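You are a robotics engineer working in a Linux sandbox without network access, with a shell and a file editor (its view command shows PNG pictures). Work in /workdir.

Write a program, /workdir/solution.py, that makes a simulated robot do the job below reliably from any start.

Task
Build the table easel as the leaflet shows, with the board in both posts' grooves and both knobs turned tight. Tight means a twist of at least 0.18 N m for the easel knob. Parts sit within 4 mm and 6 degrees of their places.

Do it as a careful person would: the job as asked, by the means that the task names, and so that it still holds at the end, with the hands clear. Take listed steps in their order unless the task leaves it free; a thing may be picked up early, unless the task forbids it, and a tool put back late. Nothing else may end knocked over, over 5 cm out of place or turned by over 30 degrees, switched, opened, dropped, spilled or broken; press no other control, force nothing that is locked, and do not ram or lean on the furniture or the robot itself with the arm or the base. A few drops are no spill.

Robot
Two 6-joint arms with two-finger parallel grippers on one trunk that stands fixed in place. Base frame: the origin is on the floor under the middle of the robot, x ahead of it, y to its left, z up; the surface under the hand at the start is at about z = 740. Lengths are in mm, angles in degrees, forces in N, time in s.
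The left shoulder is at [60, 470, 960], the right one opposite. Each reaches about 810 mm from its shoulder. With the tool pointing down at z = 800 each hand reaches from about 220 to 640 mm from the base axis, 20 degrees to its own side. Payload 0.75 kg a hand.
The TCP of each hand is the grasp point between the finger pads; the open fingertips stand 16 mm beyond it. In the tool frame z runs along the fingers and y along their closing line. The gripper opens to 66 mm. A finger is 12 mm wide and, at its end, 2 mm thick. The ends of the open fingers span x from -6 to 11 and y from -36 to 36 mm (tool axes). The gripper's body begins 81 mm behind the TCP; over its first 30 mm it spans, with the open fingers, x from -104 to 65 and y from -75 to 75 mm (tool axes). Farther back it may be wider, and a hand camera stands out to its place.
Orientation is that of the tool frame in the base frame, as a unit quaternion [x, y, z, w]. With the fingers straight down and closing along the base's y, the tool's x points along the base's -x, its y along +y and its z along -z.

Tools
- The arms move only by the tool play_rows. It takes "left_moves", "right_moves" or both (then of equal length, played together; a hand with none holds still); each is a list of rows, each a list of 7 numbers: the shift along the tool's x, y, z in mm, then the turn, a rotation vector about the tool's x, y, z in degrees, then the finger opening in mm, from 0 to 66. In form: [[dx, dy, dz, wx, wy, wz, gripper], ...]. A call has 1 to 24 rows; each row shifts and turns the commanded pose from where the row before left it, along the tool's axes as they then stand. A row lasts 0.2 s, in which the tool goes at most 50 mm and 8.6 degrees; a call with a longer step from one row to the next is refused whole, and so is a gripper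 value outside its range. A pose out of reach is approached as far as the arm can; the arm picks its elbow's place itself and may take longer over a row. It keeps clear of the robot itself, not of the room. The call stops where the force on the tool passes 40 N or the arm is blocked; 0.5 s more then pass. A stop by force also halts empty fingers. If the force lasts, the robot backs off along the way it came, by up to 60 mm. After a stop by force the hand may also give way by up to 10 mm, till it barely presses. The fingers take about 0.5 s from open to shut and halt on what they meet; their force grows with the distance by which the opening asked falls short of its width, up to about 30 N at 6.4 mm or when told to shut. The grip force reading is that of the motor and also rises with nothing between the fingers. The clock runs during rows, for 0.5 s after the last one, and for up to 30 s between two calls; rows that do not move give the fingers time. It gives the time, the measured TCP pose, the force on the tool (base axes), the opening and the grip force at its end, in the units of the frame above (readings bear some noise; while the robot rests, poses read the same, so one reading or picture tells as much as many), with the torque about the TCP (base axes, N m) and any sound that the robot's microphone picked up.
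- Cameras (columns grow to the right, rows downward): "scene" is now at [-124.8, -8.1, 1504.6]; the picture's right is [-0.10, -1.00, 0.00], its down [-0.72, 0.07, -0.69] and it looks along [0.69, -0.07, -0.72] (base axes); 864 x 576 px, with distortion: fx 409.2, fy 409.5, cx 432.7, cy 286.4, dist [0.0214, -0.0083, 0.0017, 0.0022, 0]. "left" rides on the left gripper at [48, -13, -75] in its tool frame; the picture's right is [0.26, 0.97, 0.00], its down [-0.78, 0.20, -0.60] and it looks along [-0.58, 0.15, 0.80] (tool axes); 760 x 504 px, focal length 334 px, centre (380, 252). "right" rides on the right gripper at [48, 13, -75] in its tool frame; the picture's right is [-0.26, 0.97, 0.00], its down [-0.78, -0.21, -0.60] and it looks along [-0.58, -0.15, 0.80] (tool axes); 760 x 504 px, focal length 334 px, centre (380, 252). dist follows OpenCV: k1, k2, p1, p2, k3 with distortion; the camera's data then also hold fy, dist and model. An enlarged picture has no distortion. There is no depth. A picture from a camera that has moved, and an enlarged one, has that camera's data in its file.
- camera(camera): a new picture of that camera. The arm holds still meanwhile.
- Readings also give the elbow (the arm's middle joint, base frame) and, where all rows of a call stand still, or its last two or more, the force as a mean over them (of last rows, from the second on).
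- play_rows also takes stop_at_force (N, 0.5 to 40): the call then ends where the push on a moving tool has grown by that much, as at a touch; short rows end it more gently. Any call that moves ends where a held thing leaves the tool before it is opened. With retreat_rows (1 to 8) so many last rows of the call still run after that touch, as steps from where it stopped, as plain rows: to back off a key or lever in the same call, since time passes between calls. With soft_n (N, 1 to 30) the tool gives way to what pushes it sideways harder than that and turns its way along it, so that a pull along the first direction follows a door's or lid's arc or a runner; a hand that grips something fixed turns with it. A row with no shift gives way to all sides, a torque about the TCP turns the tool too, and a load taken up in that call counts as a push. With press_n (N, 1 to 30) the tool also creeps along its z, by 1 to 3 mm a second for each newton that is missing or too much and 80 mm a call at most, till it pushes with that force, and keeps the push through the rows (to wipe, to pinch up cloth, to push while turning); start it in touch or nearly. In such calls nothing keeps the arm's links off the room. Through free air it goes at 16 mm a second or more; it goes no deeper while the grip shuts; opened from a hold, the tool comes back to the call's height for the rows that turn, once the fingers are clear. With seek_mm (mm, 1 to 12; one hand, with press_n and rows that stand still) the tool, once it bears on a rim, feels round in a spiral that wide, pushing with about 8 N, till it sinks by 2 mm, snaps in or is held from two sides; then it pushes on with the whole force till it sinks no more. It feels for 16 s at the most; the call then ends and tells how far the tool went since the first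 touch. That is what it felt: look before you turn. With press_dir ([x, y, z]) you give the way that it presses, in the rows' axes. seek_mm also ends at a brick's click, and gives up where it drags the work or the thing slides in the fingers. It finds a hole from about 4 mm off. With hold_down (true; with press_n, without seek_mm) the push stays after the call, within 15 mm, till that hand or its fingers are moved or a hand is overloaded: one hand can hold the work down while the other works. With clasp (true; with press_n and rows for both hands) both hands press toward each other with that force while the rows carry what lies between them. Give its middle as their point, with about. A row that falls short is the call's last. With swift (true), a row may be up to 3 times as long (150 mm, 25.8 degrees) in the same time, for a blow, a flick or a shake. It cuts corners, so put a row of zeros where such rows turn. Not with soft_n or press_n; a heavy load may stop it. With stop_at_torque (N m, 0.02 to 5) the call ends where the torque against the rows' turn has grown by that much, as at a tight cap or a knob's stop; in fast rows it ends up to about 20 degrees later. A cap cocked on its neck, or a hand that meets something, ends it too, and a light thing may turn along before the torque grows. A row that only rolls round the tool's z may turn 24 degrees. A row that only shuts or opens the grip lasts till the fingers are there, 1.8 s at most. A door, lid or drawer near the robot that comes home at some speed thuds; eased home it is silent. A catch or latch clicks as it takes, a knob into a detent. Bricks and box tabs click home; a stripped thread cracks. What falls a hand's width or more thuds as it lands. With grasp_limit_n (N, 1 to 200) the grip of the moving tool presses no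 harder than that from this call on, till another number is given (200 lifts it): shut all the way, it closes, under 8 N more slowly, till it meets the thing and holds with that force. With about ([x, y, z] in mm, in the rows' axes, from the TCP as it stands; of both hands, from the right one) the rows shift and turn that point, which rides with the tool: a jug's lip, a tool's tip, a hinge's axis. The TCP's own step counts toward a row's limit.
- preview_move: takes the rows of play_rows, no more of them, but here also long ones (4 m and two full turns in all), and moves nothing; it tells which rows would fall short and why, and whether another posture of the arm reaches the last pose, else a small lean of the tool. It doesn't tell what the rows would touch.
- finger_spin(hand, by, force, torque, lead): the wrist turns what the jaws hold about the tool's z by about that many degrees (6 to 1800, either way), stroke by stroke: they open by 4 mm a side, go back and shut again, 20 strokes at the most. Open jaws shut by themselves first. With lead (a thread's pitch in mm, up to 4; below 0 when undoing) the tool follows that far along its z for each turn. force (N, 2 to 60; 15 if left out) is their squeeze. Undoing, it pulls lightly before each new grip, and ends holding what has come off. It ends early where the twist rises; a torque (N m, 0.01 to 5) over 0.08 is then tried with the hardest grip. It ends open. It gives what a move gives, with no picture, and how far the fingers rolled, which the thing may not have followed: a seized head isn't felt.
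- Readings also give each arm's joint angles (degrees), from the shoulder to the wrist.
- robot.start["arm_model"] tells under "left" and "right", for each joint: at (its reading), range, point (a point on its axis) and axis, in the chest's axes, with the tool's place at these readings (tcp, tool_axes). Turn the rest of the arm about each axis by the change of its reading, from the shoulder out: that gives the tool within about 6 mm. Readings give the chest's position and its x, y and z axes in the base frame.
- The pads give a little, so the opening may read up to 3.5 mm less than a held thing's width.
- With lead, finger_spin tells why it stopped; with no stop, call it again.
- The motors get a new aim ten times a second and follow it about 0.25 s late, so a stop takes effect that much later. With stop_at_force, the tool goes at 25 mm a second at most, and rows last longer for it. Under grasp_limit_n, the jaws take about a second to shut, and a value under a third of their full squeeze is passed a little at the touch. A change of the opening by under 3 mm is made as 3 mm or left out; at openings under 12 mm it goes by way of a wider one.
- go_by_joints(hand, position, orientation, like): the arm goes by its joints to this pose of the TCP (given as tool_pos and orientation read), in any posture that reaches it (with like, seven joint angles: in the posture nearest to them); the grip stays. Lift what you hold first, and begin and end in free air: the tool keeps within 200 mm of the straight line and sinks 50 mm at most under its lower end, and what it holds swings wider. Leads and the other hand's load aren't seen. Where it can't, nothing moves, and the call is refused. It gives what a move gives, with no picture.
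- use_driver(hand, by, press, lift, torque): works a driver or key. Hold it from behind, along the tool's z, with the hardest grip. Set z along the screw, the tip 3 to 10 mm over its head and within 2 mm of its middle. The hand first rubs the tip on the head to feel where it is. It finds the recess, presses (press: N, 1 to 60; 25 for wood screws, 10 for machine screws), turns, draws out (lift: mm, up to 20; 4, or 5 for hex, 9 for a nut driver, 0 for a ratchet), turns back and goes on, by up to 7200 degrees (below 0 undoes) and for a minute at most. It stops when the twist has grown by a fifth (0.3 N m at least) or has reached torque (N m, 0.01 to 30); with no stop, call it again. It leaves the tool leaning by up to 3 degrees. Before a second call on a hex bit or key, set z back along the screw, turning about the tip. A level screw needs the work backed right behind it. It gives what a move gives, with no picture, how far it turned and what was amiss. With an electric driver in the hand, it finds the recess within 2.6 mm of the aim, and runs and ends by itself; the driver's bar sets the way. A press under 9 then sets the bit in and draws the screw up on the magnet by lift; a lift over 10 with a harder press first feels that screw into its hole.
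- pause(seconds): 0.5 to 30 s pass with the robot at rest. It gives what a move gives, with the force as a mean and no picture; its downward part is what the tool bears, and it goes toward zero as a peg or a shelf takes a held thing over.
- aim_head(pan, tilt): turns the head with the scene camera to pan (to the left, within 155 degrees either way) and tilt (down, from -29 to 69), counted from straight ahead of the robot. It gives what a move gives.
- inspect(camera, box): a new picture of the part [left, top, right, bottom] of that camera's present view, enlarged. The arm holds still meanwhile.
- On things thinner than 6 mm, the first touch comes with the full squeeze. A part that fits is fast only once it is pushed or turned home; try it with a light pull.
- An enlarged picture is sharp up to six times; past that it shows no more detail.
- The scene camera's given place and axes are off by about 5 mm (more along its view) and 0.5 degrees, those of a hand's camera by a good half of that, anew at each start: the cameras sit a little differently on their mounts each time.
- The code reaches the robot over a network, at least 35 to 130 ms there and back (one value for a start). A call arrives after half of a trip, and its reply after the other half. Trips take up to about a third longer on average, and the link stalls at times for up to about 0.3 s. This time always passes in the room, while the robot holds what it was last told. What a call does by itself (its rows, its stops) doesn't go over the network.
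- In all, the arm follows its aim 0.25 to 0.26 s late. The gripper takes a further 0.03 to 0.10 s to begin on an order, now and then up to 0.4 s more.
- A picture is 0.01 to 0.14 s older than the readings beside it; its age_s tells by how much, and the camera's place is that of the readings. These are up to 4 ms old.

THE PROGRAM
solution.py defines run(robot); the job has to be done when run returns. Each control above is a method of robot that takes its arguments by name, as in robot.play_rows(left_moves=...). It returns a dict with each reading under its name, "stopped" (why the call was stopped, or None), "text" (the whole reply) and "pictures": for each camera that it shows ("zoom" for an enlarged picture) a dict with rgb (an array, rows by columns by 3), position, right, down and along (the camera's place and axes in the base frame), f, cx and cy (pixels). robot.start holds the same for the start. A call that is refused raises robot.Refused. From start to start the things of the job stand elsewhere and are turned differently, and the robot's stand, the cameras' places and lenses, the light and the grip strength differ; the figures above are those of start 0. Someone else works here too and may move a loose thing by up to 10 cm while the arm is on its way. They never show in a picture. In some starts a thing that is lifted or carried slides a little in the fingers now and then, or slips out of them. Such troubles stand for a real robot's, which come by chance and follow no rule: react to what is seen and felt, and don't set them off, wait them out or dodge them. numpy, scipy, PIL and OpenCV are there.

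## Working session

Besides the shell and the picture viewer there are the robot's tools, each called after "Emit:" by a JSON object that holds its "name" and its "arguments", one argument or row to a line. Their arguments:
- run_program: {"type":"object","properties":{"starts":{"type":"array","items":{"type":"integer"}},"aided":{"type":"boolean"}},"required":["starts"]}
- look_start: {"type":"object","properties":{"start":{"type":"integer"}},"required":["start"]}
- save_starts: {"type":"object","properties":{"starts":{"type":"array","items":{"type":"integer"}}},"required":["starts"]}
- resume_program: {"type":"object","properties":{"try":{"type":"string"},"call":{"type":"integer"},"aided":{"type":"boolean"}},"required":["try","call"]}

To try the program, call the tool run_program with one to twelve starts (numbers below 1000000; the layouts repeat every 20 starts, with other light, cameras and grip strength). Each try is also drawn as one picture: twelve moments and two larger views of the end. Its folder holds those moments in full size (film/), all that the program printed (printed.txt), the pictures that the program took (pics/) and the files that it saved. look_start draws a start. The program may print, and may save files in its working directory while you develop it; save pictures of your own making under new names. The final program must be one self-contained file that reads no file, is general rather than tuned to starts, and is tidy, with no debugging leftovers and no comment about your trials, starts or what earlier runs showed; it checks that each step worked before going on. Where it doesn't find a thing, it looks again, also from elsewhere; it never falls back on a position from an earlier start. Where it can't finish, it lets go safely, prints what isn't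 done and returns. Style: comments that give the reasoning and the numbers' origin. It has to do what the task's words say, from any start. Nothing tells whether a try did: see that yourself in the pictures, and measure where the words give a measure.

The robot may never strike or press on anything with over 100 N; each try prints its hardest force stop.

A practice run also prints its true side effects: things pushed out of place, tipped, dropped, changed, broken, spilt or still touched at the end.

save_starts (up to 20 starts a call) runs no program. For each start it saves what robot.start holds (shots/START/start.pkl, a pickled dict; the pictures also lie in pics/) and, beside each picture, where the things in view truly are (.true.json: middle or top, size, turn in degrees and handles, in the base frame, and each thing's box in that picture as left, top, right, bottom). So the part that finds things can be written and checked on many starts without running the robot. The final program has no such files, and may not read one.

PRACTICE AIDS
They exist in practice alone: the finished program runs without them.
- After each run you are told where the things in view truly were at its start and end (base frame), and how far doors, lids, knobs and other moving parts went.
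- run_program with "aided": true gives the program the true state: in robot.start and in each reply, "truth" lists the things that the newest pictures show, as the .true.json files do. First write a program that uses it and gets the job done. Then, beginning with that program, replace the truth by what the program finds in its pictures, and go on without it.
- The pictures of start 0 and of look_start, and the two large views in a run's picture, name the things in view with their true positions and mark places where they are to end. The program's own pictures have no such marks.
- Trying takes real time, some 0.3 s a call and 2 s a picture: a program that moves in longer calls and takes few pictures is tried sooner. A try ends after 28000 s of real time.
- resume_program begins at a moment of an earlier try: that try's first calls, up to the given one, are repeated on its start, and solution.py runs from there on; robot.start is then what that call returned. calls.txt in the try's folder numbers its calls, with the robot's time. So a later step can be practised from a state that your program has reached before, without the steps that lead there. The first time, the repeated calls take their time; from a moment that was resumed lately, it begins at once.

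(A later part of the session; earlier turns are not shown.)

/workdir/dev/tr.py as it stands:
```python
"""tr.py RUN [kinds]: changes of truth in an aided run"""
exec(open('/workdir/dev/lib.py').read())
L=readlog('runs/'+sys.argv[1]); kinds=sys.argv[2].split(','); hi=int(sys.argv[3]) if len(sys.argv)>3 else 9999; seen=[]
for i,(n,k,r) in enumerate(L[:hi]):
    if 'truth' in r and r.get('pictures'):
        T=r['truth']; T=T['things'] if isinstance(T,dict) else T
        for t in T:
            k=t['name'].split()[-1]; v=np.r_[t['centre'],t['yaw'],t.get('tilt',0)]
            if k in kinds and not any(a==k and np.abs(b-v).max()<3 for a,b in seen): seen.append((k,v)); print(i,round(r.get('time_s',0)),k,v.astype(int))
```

Emit:
{"name": "run_program", "arguments": {
  "starts": [107,116,100,103,102,104,108,110,113,117,118,105],
  "aided": true
}}

```text
start 107: the program ran to its end; ended at 1535 s after 911 calls; force stops 0; side effects: none; picture: runs/024_start107/film.png
truly, at the start (base frame, mm): easel base middle [405.0, -83.0, 755.0], turned -5.0 degrees; roll fork middle [324.0, 222.0, 750.0], turned -81.0 degrees; grooved post middle [433.0, -262.0, 755.0], turned -59.0 degrees; water cup middle [309.0, 353.0, 771.0], turned -85.0 degrees; roll fork middle [329.0, 154.0, 750.0], turned -88.0 degrees; grooved post middle [432.0, -316.0, 755.0], turned -59.0 degrees; water cup middle [315.0, 282.0, 771.0], turned -85.0 degrees; easel board middle [472.0, 266.0, 758.0], turned -85.0 degrees; easel rail middle [429.0, -374.0, 750.0], turned -2.0 degrees; paper roll middle [421.0, -451.0, 767.0], turned -2.0 degrees; easel knob middle [279.0, -291.0, 754.0], turned 88.0 degrees; easel knob middle [268.0, -424.0, 754.0], turned -77.0 degrees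; easel tray middle [412.0, 261.0, 748.0], turned -85.0 degrees; easel tray middle [399.0, -365.0, 752.0], turned -92.0 degrees; leaflet middle [702.0, -104.0, 873.0], turned -90.0 degrees
truly, at the end (base frame, mm): easel base middle [311.0, -29.0, 755.0], turned -92.0 degrees; grooved post middle [315.0, 71.0, 849.0], turned -92.0 degrees; water cup middle [262.0, 55.0, 775.0], turned 116.0 degrees; grooved post middle [308.0, -129.0, 849.0], turned 88.0 degrees; water cup middle [256.0, -109.0, 775.0], turned 114.0 degrees; easel board middle [311.0, -28.0, 848.0], turned 88.0 degrees; easel rail middle [312.0, -30.0, 934.0], turned 88.0 degrees; easel knob middle [308.0, -129.0, 950.0], turned 133.0 degrees; easel knob middle [315.0, 71.0, 950.0], turned -164.0 degrees; easel tray middle [399.0, -365.0, 752.0], turned -92.0 degrees; easel tray middle [411.0, 255.0, 748.0], turned -86.0 degrees
The easel is built.
calls 905 wall 3527 s

start 116: the program ran to its end; ended at 1624 s after 935 calls; force stops 0; side effects: none; picture: runs/024_start116/film.png
truly, at the start (base frame, mm): easel base middle [434.0, -1.0, 755.0], turned -6.0 degrees; roll fork middle [398.0, 254.0, 750.0], turned -85.0 degrees; grooved post middle [521.0, -206.0, 755.0], turned -51.0 degrees; water cup middle [392.0, 386.0, 771.0], turned -89.0 degrees; roll fork middle [399.0, 185.0, 750.0], turned -92.0 degrees; grooved post middle [521.0, -260.0, 755.0], turned -51.0 degrees; water cup middle [393.0, 314.0, 771.0], turned -89.0 degrees; easel board middle [549.0, 288.0, 758.0], turned -89.0 degrees; easel rail middle [520.0, -318.0, 750.0], turned 0.0 degrees; paper roll middle [515.0, -396.0, 767.0], turned 0.0 degrees; easel knob middle [368.0, -240.0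, 754.0], turned 90.0 degrees; easel knob middle [368.0, -320.0, 754.0], turned 90.0 degrees; easel tray middle [489.0, 287.0, 748.0], turned -89.0 degrees; easel tray middle [490.0, -310.0, 752.0], turned -90.0 degrees
truly, at the end (base frame, mm): easel base middle [402.0, -5.0, 755.0], turned -90.0 degrees; grooved post middle [402.0, -105.0, 849.0], turned 90.0 degrees; water cup middle [349.0, -87.0, 775.0], turned 49.0 degrees; grooved post middle [401.0, 95.0, 849.0], turned -90.0 degrees; water cup middle [349.0, 77.0, 775.0], turned 131.0 degrees; easel board middle [401.0, -5.0, 848.0], turned 90.0 degrees; easel rail middle [402.0, -5.0, 934.0], turned 90.0 degrees; easel knob middle [402.0, -105.0, 950.0], turned 35.0 degrees; easel knob middle [401.0, 95.0, 950.0], turned -42.0 degrees; easel tray middle [490.0, -310.0, 752.0], turned -90.0 degrees
The easel is built.
calls 926 wall 3702 s

start 100: the simulator could not run this start; take another

start 103: the program ran to its end; ended at 1503 s after 921 calls; force stops 0; side effects: none; picture: runs/024_start103/film.png
truly, at the start (base frame, mm): easel base middle [393.0, -9.0, 755.0], turned 80.0 degrees; roll fork middle [362.0, 300.0, 750.0], turned -86.0 degrees; grooved post middle [487.0, -226.0, 755.0], turned -65.0 degrees; water cup middle [359.0, 432.0, 771.0], turned -90.0 degrees; roll fork middle [361.0, 232.0, 750.0], turned -93.0 degrees; grooved post middle [482.0, -280.0, 755.0], turned -65.0 degrees; water cup middle [358.0, 361.0, 771.0], turned -90.0 degrees; easel board middle [513.0, 331.0, 758.0], turned -90.0 degrees; easel rail middle [475.0, -337.0, 750.0], turned -6.0 degrees; paper roll middle [463.0, -415.0, 767.0], turned -6.0 degrees; easel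 knob middle [331.0, -245.0, 754.0], turned 84.0 degrees; easel knob middle [301.0, -400.0, 754.0], turned -180.0 degrees; easel tray middle [453.0, 332.0, 748.0], turned -90.0 degrees; easel tray middle [446.0, -327.0, 752.0], turned -96.0 degrees; leaflet middle [760.0, 80.0, 873.0], turned -85.0 degrees
truly, at the end (base frame, mm): easel base middle [347.0, -10.0, 755.0], turned -89.0 degrees; grooved post middle [349.0, -109.0, 849.0], turned 91.0 degrees; water cup middle [295.0, -93.0, 775.0], turned -29.0 degrees; grooved post middle [345.0, 90.0, 849.0], turned -90.0 degrees; water cup middle [293.0, 71.0, 775.0], turned 93.0 degrees; easel board middle [347.0, -9.0, 848.0], turned 91.0 degrees; easel rail middle [347.0, -9.0, 934.0], turned -89.0 degrees; easel knob middle [349.0, -108.0, 951.0], turned -126.0 degrees; easel knob middle [345.0, 90.0, 950.0], turned 76.0 degrees; easel tray middle [446.0, 333.0, 748.0], turned -91.0 degrees; easel tray middle [446.0, -327.0, 752.0], turned -96.0 degrees
The easel is built.
calls 915 wall 3536 s

start 102: the program ran to its end; ended at 1393 s after 839 calls; force stops 0; side effects: none; picture: runs/024_start102/film.png
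truly, at the start (base frame, mm): easel base middle [425.0, -73.0, 755.0], turned -86.0 degrees; roll fork middle [367.0, 220.0, 750.0], turned -86.0 degrees; grooved post middle [471.0, -256.0, 755.0], turned -59.0 degrees; water cup middle [364.0, 353.0, 771.0], turned -90.0 degrees; roll fork middle [366.0, 152.0, 750.0], turned -93.0 degrees; grooved post middle [471.0, -310.0, 755.0], turned -59.0 degrees; water cup middle [363.0, 281.0, 771.0], turned -90.0 degrees; easel board middle [518.0, 251.0, 758.0], turned -90.0 degrees; easel rail middle [470.0, -368.0, 750.0], turned 0.0 degrees; paper roll middle [465.0, -446.0, 767.0], turned 0.0 degrees; easel knob middle [318.0, -290.0, 754.0], turned 90.0 degrees; easel knob middle [306.0, -447.0, 754.0], turned 152.0 degrees; easel tray middle [458.0, 252.0, 748.0], turned -90.0 degrees
truly, at the end (base frame, mm): easel base middle [353.0, -27.0, 755.0], turned -90.0 degrees; grooved post middle [353.0, 73.0, 849.0], turned -90.0 degrees; water cup middle [358.0, 354.0, 771.0], turned -91.0 degrees; roll fork middle [407.0, 65.0, 782.0], turned 180.0 degrees; grooved post middle [352.0, -126.0, 849.0], turned 89.0 degrees; water cup middle [357.0, 282.0, 771.0], turned -91.0 degrees; easel board middle [353.0, -26.0, 848.0], turned 90.0 degrees; easel rail middle [353.0, -27.0, 934.0], turned -90.0 degrees; paper roll middle [407.0, -26.0, 803.0], turned 90.0 degrees; easel knob middle [352.0, 73.0, 951.0], turned -41.0 degrees; easel knob middle [352.0, -126.0, 951.0], turned 166.0 degrees; easel tray middle [440.0, -360.0, 752.0], turned -90.0 degrees
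Not done: right cup, left cup. Last trouble: 'NoneType' object is not iterable.
calls 831 wall 3329 s

start 104: the program ran to its end; ended at 1325 s after 818 calls; force stops 0; side effects: none; picture: runs/024_start104/film.png
truly, at the start (base frame, mm): easel base middle [447.0, -62.0, 755.0], turned -100.0 degrees; roll fork middle [344.0, 240.0, 750.0], turned -84.0 degrees; grooved post middle [479.0, -258.0, 755.0], turned -53.0 degrees; water cup middle [335.0, 373.0, 771.0], turned -88.0 degrees; roll fork middle [346.0, 172.0, 750.0], turned -91.0 degrees; grooved post middle [478.0, -312.0, 755.0], turned -53.0 degrees; water cup middle [338.0, 301.0, 771.0], turned -88.0 degrees; easel board middle [493.0, 278.0, 758.0], turned -88.0 degrees; easel rail middle [476.0, -370.0, 750.0], turned -1.0 degrees; paper roll middle [470.0, -448.0, 767.0], turned -1.0 degrees; easel knob middle [323.0, -298.0, 754.0], turned -161.0 degrees; easel knob middle [324.0, -369.0, 754.0], turned 89.0 degrees; easel tray middle [433.0, 276.0, 748.0], turned -88.0 degrees; easel tray middle [446.0, -361.0, 752.0], turned -91.0 degrees
truly, at the end (base frame, mm): easel base middle [340.0, -8.0, 755.0], turned -90.0 degrees; grooved post middle [339.0, 92.0, 849.0], turned -90.0 degrees; water cup middle [287.0, -90.0, 775.0], turned 3.0 degrees; grooved post middle [340.0, -108.0, 849.0], turned 90.0 degrees; water cup middle [286.0, 74.0, 775.0], turned 124.0 degrees; easel board middle [339.0, -7.0, 848.0], turned 90.0 degrees; easel rail middle [340.0, -8.0, 934.0], turned 90.0 degrees; easel knob middle [339.0, 92.0, 950.0], turned 75.0 degrees; easel knob middle [340.0, -108.0, 950.0], turned -159.0 degrees; easel tray middle [446.0, -361.0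, 752.0], turned -91.0 degrees; easel tray middle [427.0, 276.0, 748.0], turned -88.0 degrees
The easel is built.
calls 810 wall 3206 s

start 108: the program ran to its end; ended at 1469 s after 954 calls; force stops 0; side effects: none; picture: runs/024_start108/film.png
truly, at the start (base frame, mm): easel base middle [453.0, 45.0, 755.0], turned -168.0 degrees; roll fork middle [346.0, 347.0, 750.0], turned -81.0 degrees; grooved post middle [479.0, -163.0, 755.0], turned -61.0 degrees; water cup middle [331.0, 479.0, 771.0], turned -85.0 degrees; roll fork middle [352.0, 279.0, 750.0], turned -88.0 degrees; grooved post middle [477.0, -217.0, 755.0], turned -61.0 degrees; water cup middle [337.0, 407.0, 771.0], turned -85.0 degrees; easel board middle [494.0, 393.0, 758.0], turned -85.0 degrees; easel rail middle [476.0, -289.0, 750.0], turned 168.0 degrees; paper roll middle [463.0, -353.0, 767.0], turned -3.0 degrees; easel knob middle [325.0, -189.0, 754.0], turned 87.0 degrees; easel knob middle [316.0, -321.0, 754.0], turned -36.0 degrees; easel tray middle [434.0, 388.0, 748.0], turned -85.0 degrees; easel tray middle [443.0, -265.0, 752.0], turned -93.0 degrees; leaflet middle [764.0, 69.0, 873.0], turned -94.0 degrees
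truly, at the end (base frame, mm): easel base middle [338.0, 22.0, 755.0], turned -90.0 degrees; grooved post middle [338.0, -78.0, 849.0], turned 89.0 degrees; water cup middle [285.0, 104.0, 775.0], turned 79.0 degrees; grooved post middle [338.0, 122.0, 849.0], turned -91.0 degrees; water cup middle [285.0, -60.0, 775.0], turned 93.0 degrees; easel board middle [338.0, 22.0, 848.0], turned 90.0 degrees; easel rail middle [339.0, 22.0, 934.0], turned -90.0 degrees; easel knob middle [338.0, -78.0, 950.0], turned 135.0 degrees; easel knob middle [338.0, 122.0, 950.0], turned -164.0 degrees; easel tray middle [429.0, 390.0, 748.0], turned -86.0 degrees; easel tray middle [443.0, -265.0, 752.0], turned -93.0 degrees
The easel is built.
calls 944 wall 3457 s

start 110: the program ran to its end; ended at 1457 s after 902 calls; force stops 0; side effects: none; picture: runs/024_start110/film.png
truly, at the start (base frame, mm): easel base middle [502.0, -8.0, 755.0], turned 13.0 degrees; roll fork middle [409.0, 270.0, 750.0], turned -81.0 degrees; grooved post middle [525.0, -213.0, 755.0], turned -52.0 degrees; water cup middle [393.0, 402.0, 771.0], turned -85.0 degrees; roll fork middle [415.0, 202.0, 750.0], turned -88.0 degrees; grooved post middle [524.0, -267.0, 755.0], turned -52.0 degrees; water cup middle [400.0, 330.0, 771.0], turned -85.0 degrees; easel board middle [556.0, 316.0, 758.0], turned -85.0 degrees; easel rail middle [523.0, -325.0, 750.0], turned 0.0 degrees; paper roll middle [517.0, -403.0, 767.0], turned 0.0 degrees; easel knob middle [372.0, -246.0, 754.0], turned 90.0 degrees; easel knob middle [371.0, -326.0, 754.0], turned 90.0 degrees; easel tray middle [497.0, 311.0, 748.0], turned -85.0 degrees
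truly, at the end (base frame, mm): easel base middle [398.0, -2.0, 755.0], turned -91.0 degrees; grooved post middle [397.0, -102.0, 849.0], turned 88.0 degrees; water cup middle [344.0, -84.0, 775.0], turned 141.0 degrees; grooved post middle [400.0, 98.0, 849.0], turned -91.0 degrees; water cup middle [347.0, 80.0, 775.0], turned 160.0 degrees; easel board middle [398.0, -2.0, 848.0], turned 89.0 degrees; easel rail middle [399.0, -3.0, 934.0], turned 89.0 degrees; easel knob middle [400.0, 98.0, 950.0], turned -10.0 degrees; easel knob middle [397.0, -102.0, 950.0], turned 42.0 degrees; easel tray middle [493.0, -317.0, 752.0], turned -90.0 degrees; easel tray middle [496.0, 311.0, 748.0], turned -85.0 degrees
The easel is built.
calls 895 wall 3333 s

start 113: the program ran to its end; ended at 1470 s after 877 calls; force stops 0; side effects: none; picture: runs/024_start113/film.png
truly, at the start (base frame, mm): easel base middle [445.0, -27.0, 755.0], turned 9.0 degrees; roll fork middle [352.0, 228.0, 750.0], turned -80.0 degrees; grooved post middle [466.0, -266.0, 755.0], turned -54.0 degrees; water cup middle [334.0, 360.0, 771.0], turned -84.0 degrees; roll fork middle [359.0, 161.0, 750.0], turned -87.0 degrees; grooved post middle [463.0, -320.0, 755.0], turned -54.0 degrees; water cup middle [341.0, 288.0, 771.0], turned -84.0 degrees; easel board middle [498.0, 277.0, 758.0], turned -84.0 degrees; easel rail middle [460.0, -378.0, 750.0], turned -3.0 degrees; paper roll middle [451.0, -456.0, 767.0], turned -3.0 degrees; easel knob middle [312.0, -293.0, 754.0], turned 87.0 degrees; easel knob middle [308.0, -373.0, 754.0], turned 87.0 degrees; easel tray middle [439.0, 270.0, 748.0], turned -84.0 degrees
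truly, at the end (base frame, mm): easel base middle [335.0, -22.0, 755.0], turned -89.0 degrees; grooved post middle [336.0, -122.0, 849.0], turned 90.0 degrees; water cup middle [284.0, -105.0, 775.0], turned 134.0 degrees; grooved post middle [334.0, 78.0, 849.0], turned -89.0 degrees; water cup middle [281.0, 59.0, 775.0], turned 173.0 degrees; easel board middle [335.0, -21.0, 848.0], turned 91.0 degrees; easel rail middle [335.0, -22.0, 934.0], turned -89.0 degrees; easel knob middle [336.0, -122.0, 950.0], turned -8.0 degrees; easel knob middle [334.0, 78.0, 950.0], turned -8.0 degrees; easel tray middle [430.0, -369.0, 752.0], turned -93.0 degrees; easel tray middle [439.0, 270.0, 748.0], turned -84.0 degrees
The easel is built.
calls 872 wall 3457 s

start 117: the program ran to its end; ended at 480 s after 335 calls; force stops 0; side effects: none; picture: runs/024_start117/film.png
truly, at the start (base frame, mm): easel base middle [462.0, 83.0, 755.0], turned -93.0 degrees; roll fork middle [360.0, 391.0, 750.0], turned -90.0 degrees; grooved post middle [480.0, -107.0, 755.0], turned -57.0 degrees; water cup middle [367.0, 523.0, 771.0], turned -94.0 degrees; roll fork middle [355.0, 323.0, 750.0], turned -97.0 degrees; grooved post middle [479.0, -161.0, 755.0], turned -57.0 degrees; water cup middle [361.0, 451.0, 771.0], turned -94.0 degrees; easel board middle [513.0, 411.0, 758.0], turned -94.0 degrees; easel rail middle [478.0, -219.0, 750.0], turned -1.0 degrees; paper roll middle [472.0, -297.0, 767.0], turned -1.0 degrees; easel knob middle [326.0, -139.0, 754.0], turned 89.0 degrees; easel knob middle [313.0, -268.0, 754.0], turned -129.0 degrees; easel tray middle [454.0, 416.0, 748.0], turned -94.0 degrees; easel tray middle [448.0, -210.0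, 752.0], turned -91.0 degrees
truly, at the end (base frame, mm): easel base middle [359.0, 70.0, 755.0], turned -89.0 degrees; roll fork middle [415.0, -21.0, 782.0], turned -179.0 degrees; grooved post middle [480.0, -107.0, 755.0], turned 129.0 degrees; water cup middle [367.0, 524.0, 771.0], turned -95.0 degrees; roll fork middle [411.0, 163.0, 782.0], turned -179.0 degrees; grooved post middle [479.0, -161.0, 755.0], turned 129.0 degrees; water cup middle [361.0, 452.0, 771.0], turned -95.0 degrees; easel board middle [514.0, 412.0, 758.0], turned -95.0 degrees; easel rail middle [478.0, -219.0, 750.0], turned -1.0 degrees; paper roll middle [413.0, 71.0, 803.0], turned 91.0 degrees; easel knob middle [326.0, -139.0, 754.0], turned 89.0 degrees; easel knob middle [313.0, -268.0, 754.0], turned -129.0 degrees; easel tray middle [454.0, 417.0, 748.0], turned -95.0 degrees
Not done: left post, right post, board, rail, left knob, right knob, right cup, left cup. Last trouble: the post lies otherwise than was thought.
calls 332 wall 1003 s

start 118: the program ran to its end; ended at 1448 s after 880 calls; force stops 0; side effects: none; picture: runs/024_start118/film.png
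truly, at the start (base frame, mm): easel base middle [443.0, -53.0, 755.0], turned 176.0 degrees; roll fork middle [403.0, 268.0, 750.0], turned -84.0 degrees; grooved post middle [529.0, -204.0, 755.0], turned -48.0 degrees; water cup middle [393.0, 400.0, 771.0], turned -88.0 degrees; roll fork middle [406.0, 200.0, 750.0], turned -91.0 degrees; grooved post middle [529.0, -258.0, 755.0], turned -48.0 degrees; water cup middle [396.0, 328.0, 771.0], turned -88.0 degrees; easel board middle [552.0, 306.0, 758.0], turned -88.0 degrees; easel rail middle [529.0, -316.0, 750.0], turned 1.0 degrees; paper roll middle [525.0, -394.0, 767.0], turned 1.0 degrees; easel knob middle [376.0, -239.0, 754.0], turned 91.0 degrees; easel knob middle [367.0, -288.0, 754.0], turned 176.0 degrees; easel tray middle [499.0, -308.0, 752.0], turned -89.0 degrees; easel tray middle [492.0, 304.0, 748.0], turned -88.0 degrees
truly, at the end (base frame, mm): easel base middle [402.0, -5.0, 755.0], turned -91.0 degrees; grooved post middle [401.0, -105.0, 849.0], turned 89.0 degrees; water cup middle [348.0, -87.0, 775.0], turned 27.0 degrees; grooved post middle [403.0, 96.0, 849.0], turned -90.0 degrees; water cup middle [349.0, 78.0, 775.0], turned 135.0 degrees; easel board middle [402.0, -4.0, 848.0], turned 90.0 degrees; easel rail middle [402.0, -5.0, 934.0], turned 90.0 degrees; easel knob middle [401.0, -105.0, 951.0], turned 119.0 degrees; easel knob middle [402.0, 96.0, 950.0], turned 80.0 degrees; easel tray middle [488.0, 304.0, 748.0], turned -88.0 degrees
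The easel is built.
calls 871 wall 3327 s

start 105: the program ran to its end; ended at 1426 s after 923 calls; force stops 0; side effects: none; picture: runs/024_start105/film.png
truly, at the start (base frame, mm): easel base middle [379.0, -62.0, 755.0], turned -88.0 degrees; roll fork middle [351.0, 236.0, 750.0], turned -89.0 degrees; grooved post middle [472.0, -258.0, 755.0], turned -61.0 degrees; water cup middle [353.0, 369.0, 771.0], turned -93.0 degrees; roll fork middle [348.0, 168.0, 750.0], turned -96.0 degrees; grooved post middle [471.0, -312.0, 755.0], turned -61.0 degrees; water cup middle [350.0, 297.0, 771.0], turned -93.0 degrees; easel board middle [504.0, 262.0, 758.0], turned -93.0 degrees; easel rail middle [469.0, -370.0, 750.0], turned -1.0 degrees; paper roll middle [462.0, -448.0, 767.0], turned -1.0 degrees; easel knob middle [318.0, -289.0, 754.0], turned 89.0 degrees; easel knob middle [301.0, -456.0, 754.0], turned -79.0 degrees; easel tray middle [444.0, 265.0, 748.0], turned -93.0 degrees; easel tray middle [439.0, -361.0, 752.0], turned -91.0 degrees; leaflet middle [788.0, -17.0, 873.0], turned -91.0 degrees
truly, at the end (base frame, mm): easel base middle [350.0, -21.0, 755.0], turned -91.0 degrees; grooved post middle [352.0, 78.0, 849.0], turned -92.0 degrees; water cup middle [296.0, -102.0, 775.0], turned 132.0 degrees; grooved post middle [349.0, -121.0, 849.0], turned 88.0 degrees; water cup middle [299.0, 62.0, 775.0], turned 151.0 degrees; easel board middle [351.0, -21.0, 848.0], turned 89.0 degrees; easel rail middle [351.0, -22.0, 934.0], turned -91.0 degrees; easel knob middle [349.0, -121.0, 950.0], turned 64.0 degrees; easel knob middle [352.0, 78.0, 950.0], turned -164.0 degrees; easel tray middle [439.0, -361.0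, 752.0], turned -91.0 degrees; easel tray middle [434.0, 265.0, 748.0], turned -93.0 degrees
The easel is built.
calls 915 wall 3180 s
```

```bash
cd /workdir; grep -m1 -A16 "NoneType" runs/024_start102/notes.txt | cut -c1-200; grep -n "twins\|TROUBLE\|PLAN\|refind\|lost\|found" runs/024_start117/notes.txt | tail -32 | cut -c1-230
```

```text
[791] TROUBLE advance 'NoneType' object is not iterable Traceback (most recent call last):
  File "solution.py", line 2705, in attempt
    step(*arguments)
    ~~~~^^^^^^^^^^^^
  File "solution.py", line 2638, in advance
    plan = self.plan(goal)
  File "solution.py", line 2612, in plan
    if plans := [plan for routes in rivals for plan in itertools.islice(routes, 3)]:
                                                       ~~~~~~~~~~~~~~~~^^^^^^^^^^^
  File "solution.py", line 2585, in routes
    first = self.planner.transfer(part, takings, stop)
  File "solution.py", line 1917, in transfer
    least = min(least, self.room_for(arm, plan.arrival, tools, grasp.opening, self.obstacles(arm, [part])))
                       ~~~~~~~~~~~~~^^^^^^^^^^^^^^^^^^^^^^^^^^^^^^^^^^^^^^^^^^^^^^^^^^^^^^^^^^^^^^^^^^^^^^
  File "solution.py", line 1811, in room_for
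    for tool, q in zip(tools, arm.trace(tools, q)):
                   ~~~^^^^^^^^^^^^^^^^^^^^^^^^^^^^
204:[232]    twins post [(468, 642), (241, 412), (241, 491), (-113, 419), (179, 494), (174, 412), (404, 645), (-203, 414)] False
208:[237] TROUBLE advance the fingers didn't close on the post 
211:[245] PLAN left post -> socket 8.8 right [  0.   0. 160.] [  37.   52.   53.  -16.   85. -143.] [  56.   46.   69.  -81.  -36. -117.]
215:[251]    refind post True [-21.35  11.91  37.96  -0.35 -26.96   8.67] free 0.58
217:[251]    twins post [(237, 437), (88, 286), (53, 367), (-134, 293), (37, 353), (75, 275), (220, 426), (-149, 282)] False
218:[251] TROUBLE advance the post lies otherwise than was thought 
221:[256] PLAN left post -> socket 7.3 right [  0.   0. 112.] [  46.   32.   83.  -22.   70. -130.] [ 58.  50.  60.  58.  32. 102.]
223:[262]    twins post [(300, 460), (136, 294), (189, 355), (-123, 305), (191, 357), (136, 293), (295, 458), (-125, 304)] False
227:[267] TROUBLE advance the fingers didn't close on the post 
230:[275] PLAN left post -> socket 7.4 right [  0.   0. 148.] [  41.   41.   60.  -14.   89. -139.] [ 59.  52.  43.  29.  48. 132.]
234:[282]    refind post True [-6.84  6.39 15.64 -1.1  -8.61  3.95] free 0.55
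236:[282]    twins post [(291, 490), (128, 332), (111, 423), (-87, 340), (99, 412), (123, 323), (282, 481), (-100, 329)] False
237:[282] TROUBLE advance the post lies otherwise than was thought 
240:[287] PLAN left post -> socket 9.2 right [  0.   0. 160.] [  46.   33.   70.  -21.   81. -135.] [ 59.  51.  41.  28.  49. 133.]
242:[293]    refind post True [-25.4    3.93  11.6   -0.22 -14.75   4.43] free 0.52
244:[293]    twins post [(202, 404), (69, 271), (41, 340), (-121, 280), (62, 338), (83, 266), (215, 398), (-118, 271)] False
245:[293] TROUBLE advance the post lies otherwise than was thought 
247:[299]    refind post True [ 17.25  -3.6  -10.86   0.33  16.02  -4.79]  0.76
249:[299] PLAN left post -> socket 8.6 right [  0.   0. 148.] [  47.   31.   75.  -21.   79. -133.] [ 59.  51.  45.  31.  46. 130.]
251:[305]    refind post True [ 25.42  -8.48 -23.62   0.55  17.1   -6.21] free 0.68
253:[305]    twins post [(372, 630), (190, 409), (300, 525), (-148, 422), (279, 523), (171, 408), (359, 632), (-181, 417)] False
254:[305] TROUBLE advance the post lies otherwise than was thought 
257:[309] PLAN left post -> socket 8.9 right [  0.   0. 160.] [  42.   39.   68.  -22.   76. -136.] [57. 45. 64. 72. 31. 90.]
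259:[315]    refind post True [-26.83   8.08  23.01  -0.97 -23.8    7.56] free 0.58
261:[315]    twins post [(237, 407), (107, 274), (84, 348), (-92, 282), (110, 343), (124, 267), (251, 400), (-77, 274)] False
262:[315] TROUBLE advance the post lies otherwise than was thought 
264:[321]    refind post True [ 15.59  -3.68 -11.38   0.35  17.53  -5.16]  0.74
266:[321] PLAN left post -> socket 9.9 right [  0.   0. 136.] [  48.   29.   88.  -31.   64. -124.] [  57.   48.   67.  -92.  -33. -106.]
268:[327]    refind post True [ 26.93 -15.83 -49.62   1.01  39.2  -12.1 ] free 0.58
270:[327]    twins post [(649, 727), (415, 495), (344, 500), (111, 504), (208, 496), (285, 491), (516, 723), (-29, 500)] False
271:[327] TROUBLE advance the post lies otherwise than was thought 
273:[332]    refind post True [-8.53  6.85 21.45 -0.37 -5.3   1.87]  0.61
```

```bash
cd /workdir; for s in 107 116 103 102 104 108 110 113 118 105; do python3 dev/brief.py 024_start$s | sed 's/<[0-9]* spun[^>]*> *//g; s/ -> [a-z]* *[a-z]* / /' | cut -c1-250; done | grep -v "^\[[0-9]*\] \(right fork\|left fork\|paper roll\|left post\|right post\|left cup\|right cup\)[^{<]*$" | cut -c1-220 | head -120
```

```text
== 024_start107
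[79] base [309.3 -26.5] -90.3 wanted [308.5 -26.8] -89.9
[118] left fork 6.2 left: L21 p21 L21 p21 S21 p21 L12 s6 s6 p6 s8 p8 END 0.1/-0.2 0° {board T free} {cup T} {cup T}
[257] left post 4.7 right: L11 s-2 END 0.3/-0.8 0° {post T}
[295] right post 7.3 right: L22 p22 L12 s1 s1 END 0.1/-0.3 0° {post T}
[348] right post 1.2 right: L10 s-0 END 0.0/-0.3 1° {post T}
[389] board 16.5 left: S157 p153 s126 s100 s74 s49 s24 s1 END 0.9/0.6 0° {cup T} {cup T}
[455] rail 5.1 right: S18 p15 s0 END 0.5/0.3 2°
[494] left knob 2.5 right: S1 p-0 END 0.5/0.1 1° {post T} <634 TIGHT 2 -0.4 6.04 [0.06 0.09 0.12 0.1  0.08 0.07 0.09]>
[637] right knob 0.1 right: S4 p3 S3 p-0 END 0.3/-0.7 1° {post T} <786 TIGHT 2 -0.8 6.05 [0.11 0.14 0.11 0.11 0.06 0.11 0.11]>
  LEAN [  0.95   0.24 164.97] [-99.43   0.58 170.  ] [100.85  -0.27 169.77]
== 024_start116
[75] base [401.6  -0.4] -89.9 wanted [401.3   0.  ] -89.9
[190] paper roll 3.9 right: S15 p11 s0 END 1.0/0.6 0° {roll T}
[231] left post 6.8 right: L12 s0 END 0.1/0.1 0° {roll T} {fork T}
[272] right post 8.3 right: L21 p21 L20 p20 S20 p14 s0 END 0.6/-0.8 0° {roll T}
[346] right post 1.2 right: L10 s0 END 0.3/0.5 1° {roll T}
[386] board 24.4 left: S158 p157 S155 p151 u149 s123 s97 s76 s51 s26 s2 s1 s2 p5 s3 s4 p10 {board T} s2 {board T} END 1.4/0.9 0°
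[493] rail 8.2 right: S22 p15 s2 s4 p2 END 0.5/0.5 2°
[538] left knob 4.1 right: S-0 p-0 END 0.3/-0.2 0° <671 TIGHT 2 0.1 6.04 [0.07 0.12 0.07 0.12 0.07 0.11 0.12]>
[673] right knob 0.0 right: S2 p-0 END 0.3/-0.5 1° {post T} <815 TIGHT 2 -0.6 6.04 [0.1  0.08 0.09 0.09 0.07 0.12 0.11]>
  LEAN [  0.32   0.03 164.73] [ 99.77  -0.22 169.96] [-99.69  -0.12 169.66]
== 024_start103
[70] base [394.3  22.8] 12.0 wanted [394.6  21.0] 11.7
[111] base [345.7  -0.3] -89.2 wanted [346.6   0.  ] -89.9
[394] board 18.1 left: S158 p157 S156 p153 s128 s103 s81 s57 s35 s10 s0 END 0.7/-0.1 0° {board T} {cup T} {cup T}
[478] rail 6.1 right: S19 p16 s2 s2 p2 END 0.4/0.4 2°
[524] left knob 3.7 right: S2 p0 END 0.2/-0.1 1° {post T} <662 TIGHT 2 0.1 6.04 [0.13 0.08 0.13 0.08 0.13 0.14 0.12]>
[665] right knob 0.1 right: S1 p-1 END 0.2/-0.8 0° {post T} <826 TIGHT 2 -1.4 5.95 [0.1  0.14 0.12 0.1  0.07 0.12 0.13]> {knob T}
[830] right cup 10.6 left: S19 p17 s3 s-0 END 0.8/-0.1 1° {post T} {knob T}
[871] left cup 5.3 left: S18 p17 s-1 END 0.2/0.0 0° {post T}
  LEAN [ -0.    -0.28 164.58] [-98.61  -4.03 174.13] [ 99.12   0.28 169.  ] {post T}
== 024_start102
[64] base [340.1 -29.6] -90.6 wanted [340.3 -31.2] -89.9
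[398] board 22.2 left: S158 p155 s129 s105 s81 s56 s32 s6 s2 s1 p2 END 2.2/1.3 0° {cup T} {cup T}
[473] rail 4.8 right: S19 p18 s2 s2 END 0.3/1.0 2° {post T}
[517] left knob 4.0 right: S3 p-1 END 0.2/-0.8 1° <653 TIGHT 2 -0.3 6.04 [0.08 0.1  0.13 0.12 0.12 0.11 0.1 ]>
[655] right knob 0.2 right: S2 p-0 END 0.1/-0.0 0° {post T} <786 TIGHT 2 -0.1 6.08 [0.12 0.1  0.12 0.06 0.11 0.09 0.11]> {post T} {post T} <791 TROUBLE advance 'NoneType' object is not iterable Traceback (most recent cal
  File "solution.py", line 2705, in attempt
  File "solution.py", line 2638, in advance
  File "solution.py", line 2612, in plan
  File "solution.py", line 2585, in routes
  File "solution.py", line 1917, in transfer
  File "solution.py", line 1811, in room_for
TypeError: 'NoneType' object is not iterable {post T} {post T} <796 TROUBLE advance 'NoneType' object is not iterable Traceback (most recent call last):>
  File "solution.py", line 2705, in attempt
  File "solution.py", line 2638, in advance
  File "solution.py", line 2612, in plan
  File "solution.py", line 2585, in routes
  File "solution.py", line 1917, in transfer
  File "solution.py", line 1811, in room_for
TypeError: 'NoneType' object is not iterable {post T} {post T} <801 TROUBLE advance 'NoneType' object is not iterable Traceback (most recent call last):>
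  File "solution.py", line 2705, in attempt
  File "solution.py", line 2638, in advance
  File "solution.py", line 2612, in plan
  File "solution.py", line 2585, in routes
  File "solution.py", line 1917, in transfer
  File "solution.py", line 1811, in room_for
TypeError: 'NoneType' object is not iterable {post T} {post T} <806 TROUBLE advance 'NoneType' object is not iterable Traceback (most recent call last):>
  File "solution.py", line 2705, in attempt
  File "solution.py", line 2638, in advance
  File "solution.py", line 2612, in plan
  File "solution.py", line 2585, in routes
  File "solution.py", line 1917, in transfer
  File "solution.py", line 1811, in room_for
TypeError: 'NoneType' object is not iterable {post T} {post T} <811 TROUBLE advance 'NoneType' object is not iterable Traceback (most recent call last):>
  File "solution.py", line 2705, in attempt
  File "solution.py", line 2638, in advance
  File "solution.py", line 2612, in plan
  File "solution.py", line 2585, in routes
  File "solution.py", line 1917, in transfer
  File "solution.py", line 1811, in room_for
TypeError: 'NoneType' object is not iterable {post T} {post T} <816 TROUBLE advance 'NoneType' object is not iterable Traceback (most recent call last):>
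  File "solution.py", line 2705, in attempt
  File "solution.py", line 2638, in advance
  File "solution.py", line 2612, in plan
  File "solution.py", line 2585, in routes
  File "solution.py", line 1917, in transfer
  File "solution.py", line 1811, in room_for
TypeError: 'NoneType' object is not iterable {post T} {post T} <821 TROUBLE advance 'NoneType' object is not iterable Traceback (most recent call last):>
  File "solution.py", line 2705, in attempt
  File "solution.py", line 2638, in advance
  File "solution.py", line 2612, in plan
  File "solution.py", line 2585, in routes
  File "solution.py", line 1917, in transfer
  File "solution.py", line 1811, in room_for
TypeError: 'NoneType' object is not iterable {post T} {post T} <826 TROUBLE advance 'NoneType' object is not iterable Traceback (most recent call last):>
  File "solution.py", line 2705, in attempt
  File "solution.py", line 2638, in advance
  File "solution.py", line 2612, in plan
  File "solution.py", line 2585, in routes
  File "solution.py", line 1917, in transfer
  File "solution.py", line 1811, in room_for
TypeError: 'NoneType' object is not iterable {post T} {post T}
== 024_start104
{RELOC left 2065 0.79 [-2.57  2.91 -2.71  0.71 -0.05 -0.04]}
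[73] base [349.1 -12.5] -89.5 wanted [351.4 -12.1] -89.9
[151] paper roll 2.4 right: S17 p17 u12 s0 END 1.3/-0.0 0° {roll T}
[195] left post 5.2 right: L10 s-0 END 0.1/-0.2 0° {roll T}
[235] right post 7.6 right: L11 s-1 END 0.6/-0.5 0° {roll T}
[276] right post 1.3 right: L9 s0 END 0.1/-0.1 0° {roll T}
[316] board 17.7 left: S156 p153 s128 s104 s81 s56 s32 s9 s1 END 1.6/0.9 0° {board T}
[384] rail 5.3 right: S18 p14 s1 END 0.5/0.9 2°
[424] left knob 3.9 right: S3 p1 s-0 END 0.2/-0.2 1° <568 TIGHT 2 0.2 6.05 [0.13 0.08 0.09 0.08 0.07 0.08 0.12]>
[571] right knob 0.1 right: S-0 p-0 END 0.2/-0.1 1° {post T} <700 TIGHT 2 -0.2 6.06 [0.09 0.11 0.06 0.12 0.07 0.05 0.08]>
[703] right cup 8.6 left: S21 p21 {cup T} <734 TROUBLE advance the cup isn't where it was expected > {post T} S19 p18 s-0 END 0.3/-0.1 0°
[768] left cup 4.7 left: S19 p17 s-1 END 0.2/0.2 0° {post T}
  LEAN [  0.12   1.06 164.93] [ 99.95   0.72 170.1 ] [-99.8    0.76 170.05] {post T}
== 024_start108
{RELOC left -224 0.58 [ 0.4   6.64 -6.89 -0.79  0.07  0.05]}
[80] base [344.1  25.6 ] -90.1 wanted [344.9   24.9] -89.9
[376] board 16.2 left: S153 p150 s125 s101 s77 s53 s29 s6 s1 END 0.9/1.0 0°
[446] rail 5.3 right: S22 p20 u16 s3 s2 END 0.4/1.1 1°
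[491] left knob 4.4 right: S4 p5 S1 p1 END 0.2/0.2 0° {post T} <641 TIGHT 2 0.3 6.04 [0.09 0.13 0.13 0.07 0.09 0.11 0.12]>
[644] right knob 0.0 right: S4 p4 S1 p-1 END 0.2/-0.6 0° <805 TIGHT 2 -0.9 6.05 [0.11 0.06 0.1  0.08 0.08 0.11 0.13]> {post T}
[809] right cup 5.5 left: S21 p21 S21 p21 S21 p20 u20 p20 u19 p17 s-0 END 0.1/0.1 0° {post T}
  LEAN [  0.62   0.25 164.75] [100.2    0.39 169.59] [-99.32   0.09 169.75] {post T}
== 024_start110
<59 STOPPED play_rows stopped in row 5 (left hand): the held thing left the tool; the commanded pose is now the measured one>
[70] base [439.9 -11.0] -46.4 wanted [392.3   0.  ] -89.9
```

```bash
cd /workdir; sed -n 186,216p runs/024_start117/notes.txt | cut -c1-200; python3 dev/tr.py 024_start117 post,base,tray 240 | cut -c1-200; grep -n "cand post" runs/024_start117/notes.txt | head; python3 dev/fits.py 024_start117 232 235
```

```text
[210]       nudge [ 0.    0.   -0.17  0.    0.    0.  ] miss [ 0.01 -0.   -0.03 -0.31 -0.38  0.26]
[211]       nudge [ 0.05 -0.11  0.4   0.    0.    0.  ] miss [-0.07  0.1  -0.17  0.15  0.14 -0.23]
[211]    settled [ 0.53 -0.26 19.95  0.19 -0.26 20.28]
[212]       nudge [ 0.    0.49  0.    0.   -0.38  0.  ] miss [ 0.02  0.31 -0.01  0.26  0.13 -0.38]
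[212]    pushed 0 [-1.71 -0.77 10.09 -0.8  -0.76 12.22]
[214]       fit   | [ 0.03  0.02  0.08  0.04 -0.02  0.02] | 0.84 0.98
[214]    seen [-1.68 -0.99 10.32 -0.73 -0.98 12.23] [-0.6  -0.01  0.3 ]
[215]    slid [ 0.46 -0.21  0.72  0.75 -0.21  1.21]
[216]    slid [1.25 0.58 1.04 1.17 0.58 0.65]
[218]       fit  board 0.40 | [-0.18  0.12 -0.22 -0.02 -0.03  0.05] | 0.77 0.96
[218]    seen [1.02 0.68 0.58 0.93 0.68 0.66] [-0.03 -0.   -0.03]
[223]       fit   | [ 0.27 -0.56  0.09  0.01  0.15 -0.18] | 0.91 0.95
[223]    twins roll [(205, 299)] False
[223] END roll [ 0.65  0.13  0.11 -0.3   0.12  0.88] [-0.24 -0.   -0.29]
[226]       fit   | | 0.90
[226] CHECKPOINT
[226] PLAN left post -> socket 7.7 right [  0.   0. 100.] [  38.   48.   62.   -9.   87. -142.] [  57.   51.   67.  -90.  -33. -110.]
[232]       fit  rail 0.50 post 0.45 finger 0.22 finger 0.35 | [-1.16  1.47 -2.01 -0.24  0.05  0.22] | 0.74 0.89
[232]    twins post [(468, 642), (241, 412), (241, 491), (-113, 419), (179, 494), (174, 412), (404, 645), (-203, 414)] False
[235]       fit  rail 0.55 post 0.56 finger 0.28 finger 0.34 | [ 0.04  0.14  0.03 -0.05 -0.02  0.13] | 0.77 0.89
[236] at grasp [ 0.27  0.35  0.39  0.13 -0.18  0.1 ]
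[237] closed 0.0 22
[237] TROUBLE advance the fingers didn't close on the post 
[245]       fit   | | 0.90
[245] CHECKPOINT
[245] PLAN left post -> socket 8.8 right [  0.   0. 160.] [  37.   52.   53.  -16.   85. -143.] [  56.   46.   69.  -81.  -36. -117.]
[250]       fit adrift rail 0.16 post 0.33 finger 0.47 roll 0.64 | [-0.58  0.46 -1.37 -0.   -0.03  0.23] | 0.62 0.88
[251]    relocate right -122 0.56 [ 0.37  6.05 -2.06 -4.19  1.15  0.37]
[251]       fit astray rail 0.16 post 0.33 finger 0.47 roll 0.64 | [-0.61  0.47 -1.37 -0.   -0.03  0.23] | 0.62 0.88
[251]    refind post True [-21.35  11.91  37.96  -0.35 -26.96   8.67] free 0.58
[251]       fit  rail 0.16 post 0.57 finger 0.47 roll 0.64 | [-0.32  0.37 -1.05 -0.01 -0.09  0.19] | 0.61 0.84
0 0 base [462  83 755 -93   0]
0 0 post [ 480 -107  755  -57   90]
0 0 post [ 479 -161  755  -57   90]
0 0 tray [454 416 748 -94   0]
0 0 tray [ 448 -210  752  -91    0]
82 0 base [359  70 755 -89   0]
197 0 post [ 480 -107  755  129   90]
197 0 post [ 479 -161  755  129   90]
40:[27]    cand post 0 [ 400.33  471.61 -170.    176.  ] 0.8
42:[28]    cand post 0 [   0.    411.61 -224.    176.  ] 0.0
44:[29]    cand post 0 [   0.    447.61 -224.      0.  ] 0.0
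68:[55]    cand post 0 [   6.61  459.32 -212.      0.  ] 0.6
70:[55]    cand post 0 [   3.66  495.32 -214.    176.  ] 0.6
232 base 0.71 rail 0.50 post 0.73 knob 0.98 post 0.45 finger 0.22 finger 0.34 fork 1.00 knob 1.00 roll 0.72
235 rail 0.55 post 0.82 knob 1.00 knob 0.81 post 0.56 finger 0.28 finger 0.34 base 1.00 fork 1.00 roll 0.81
```

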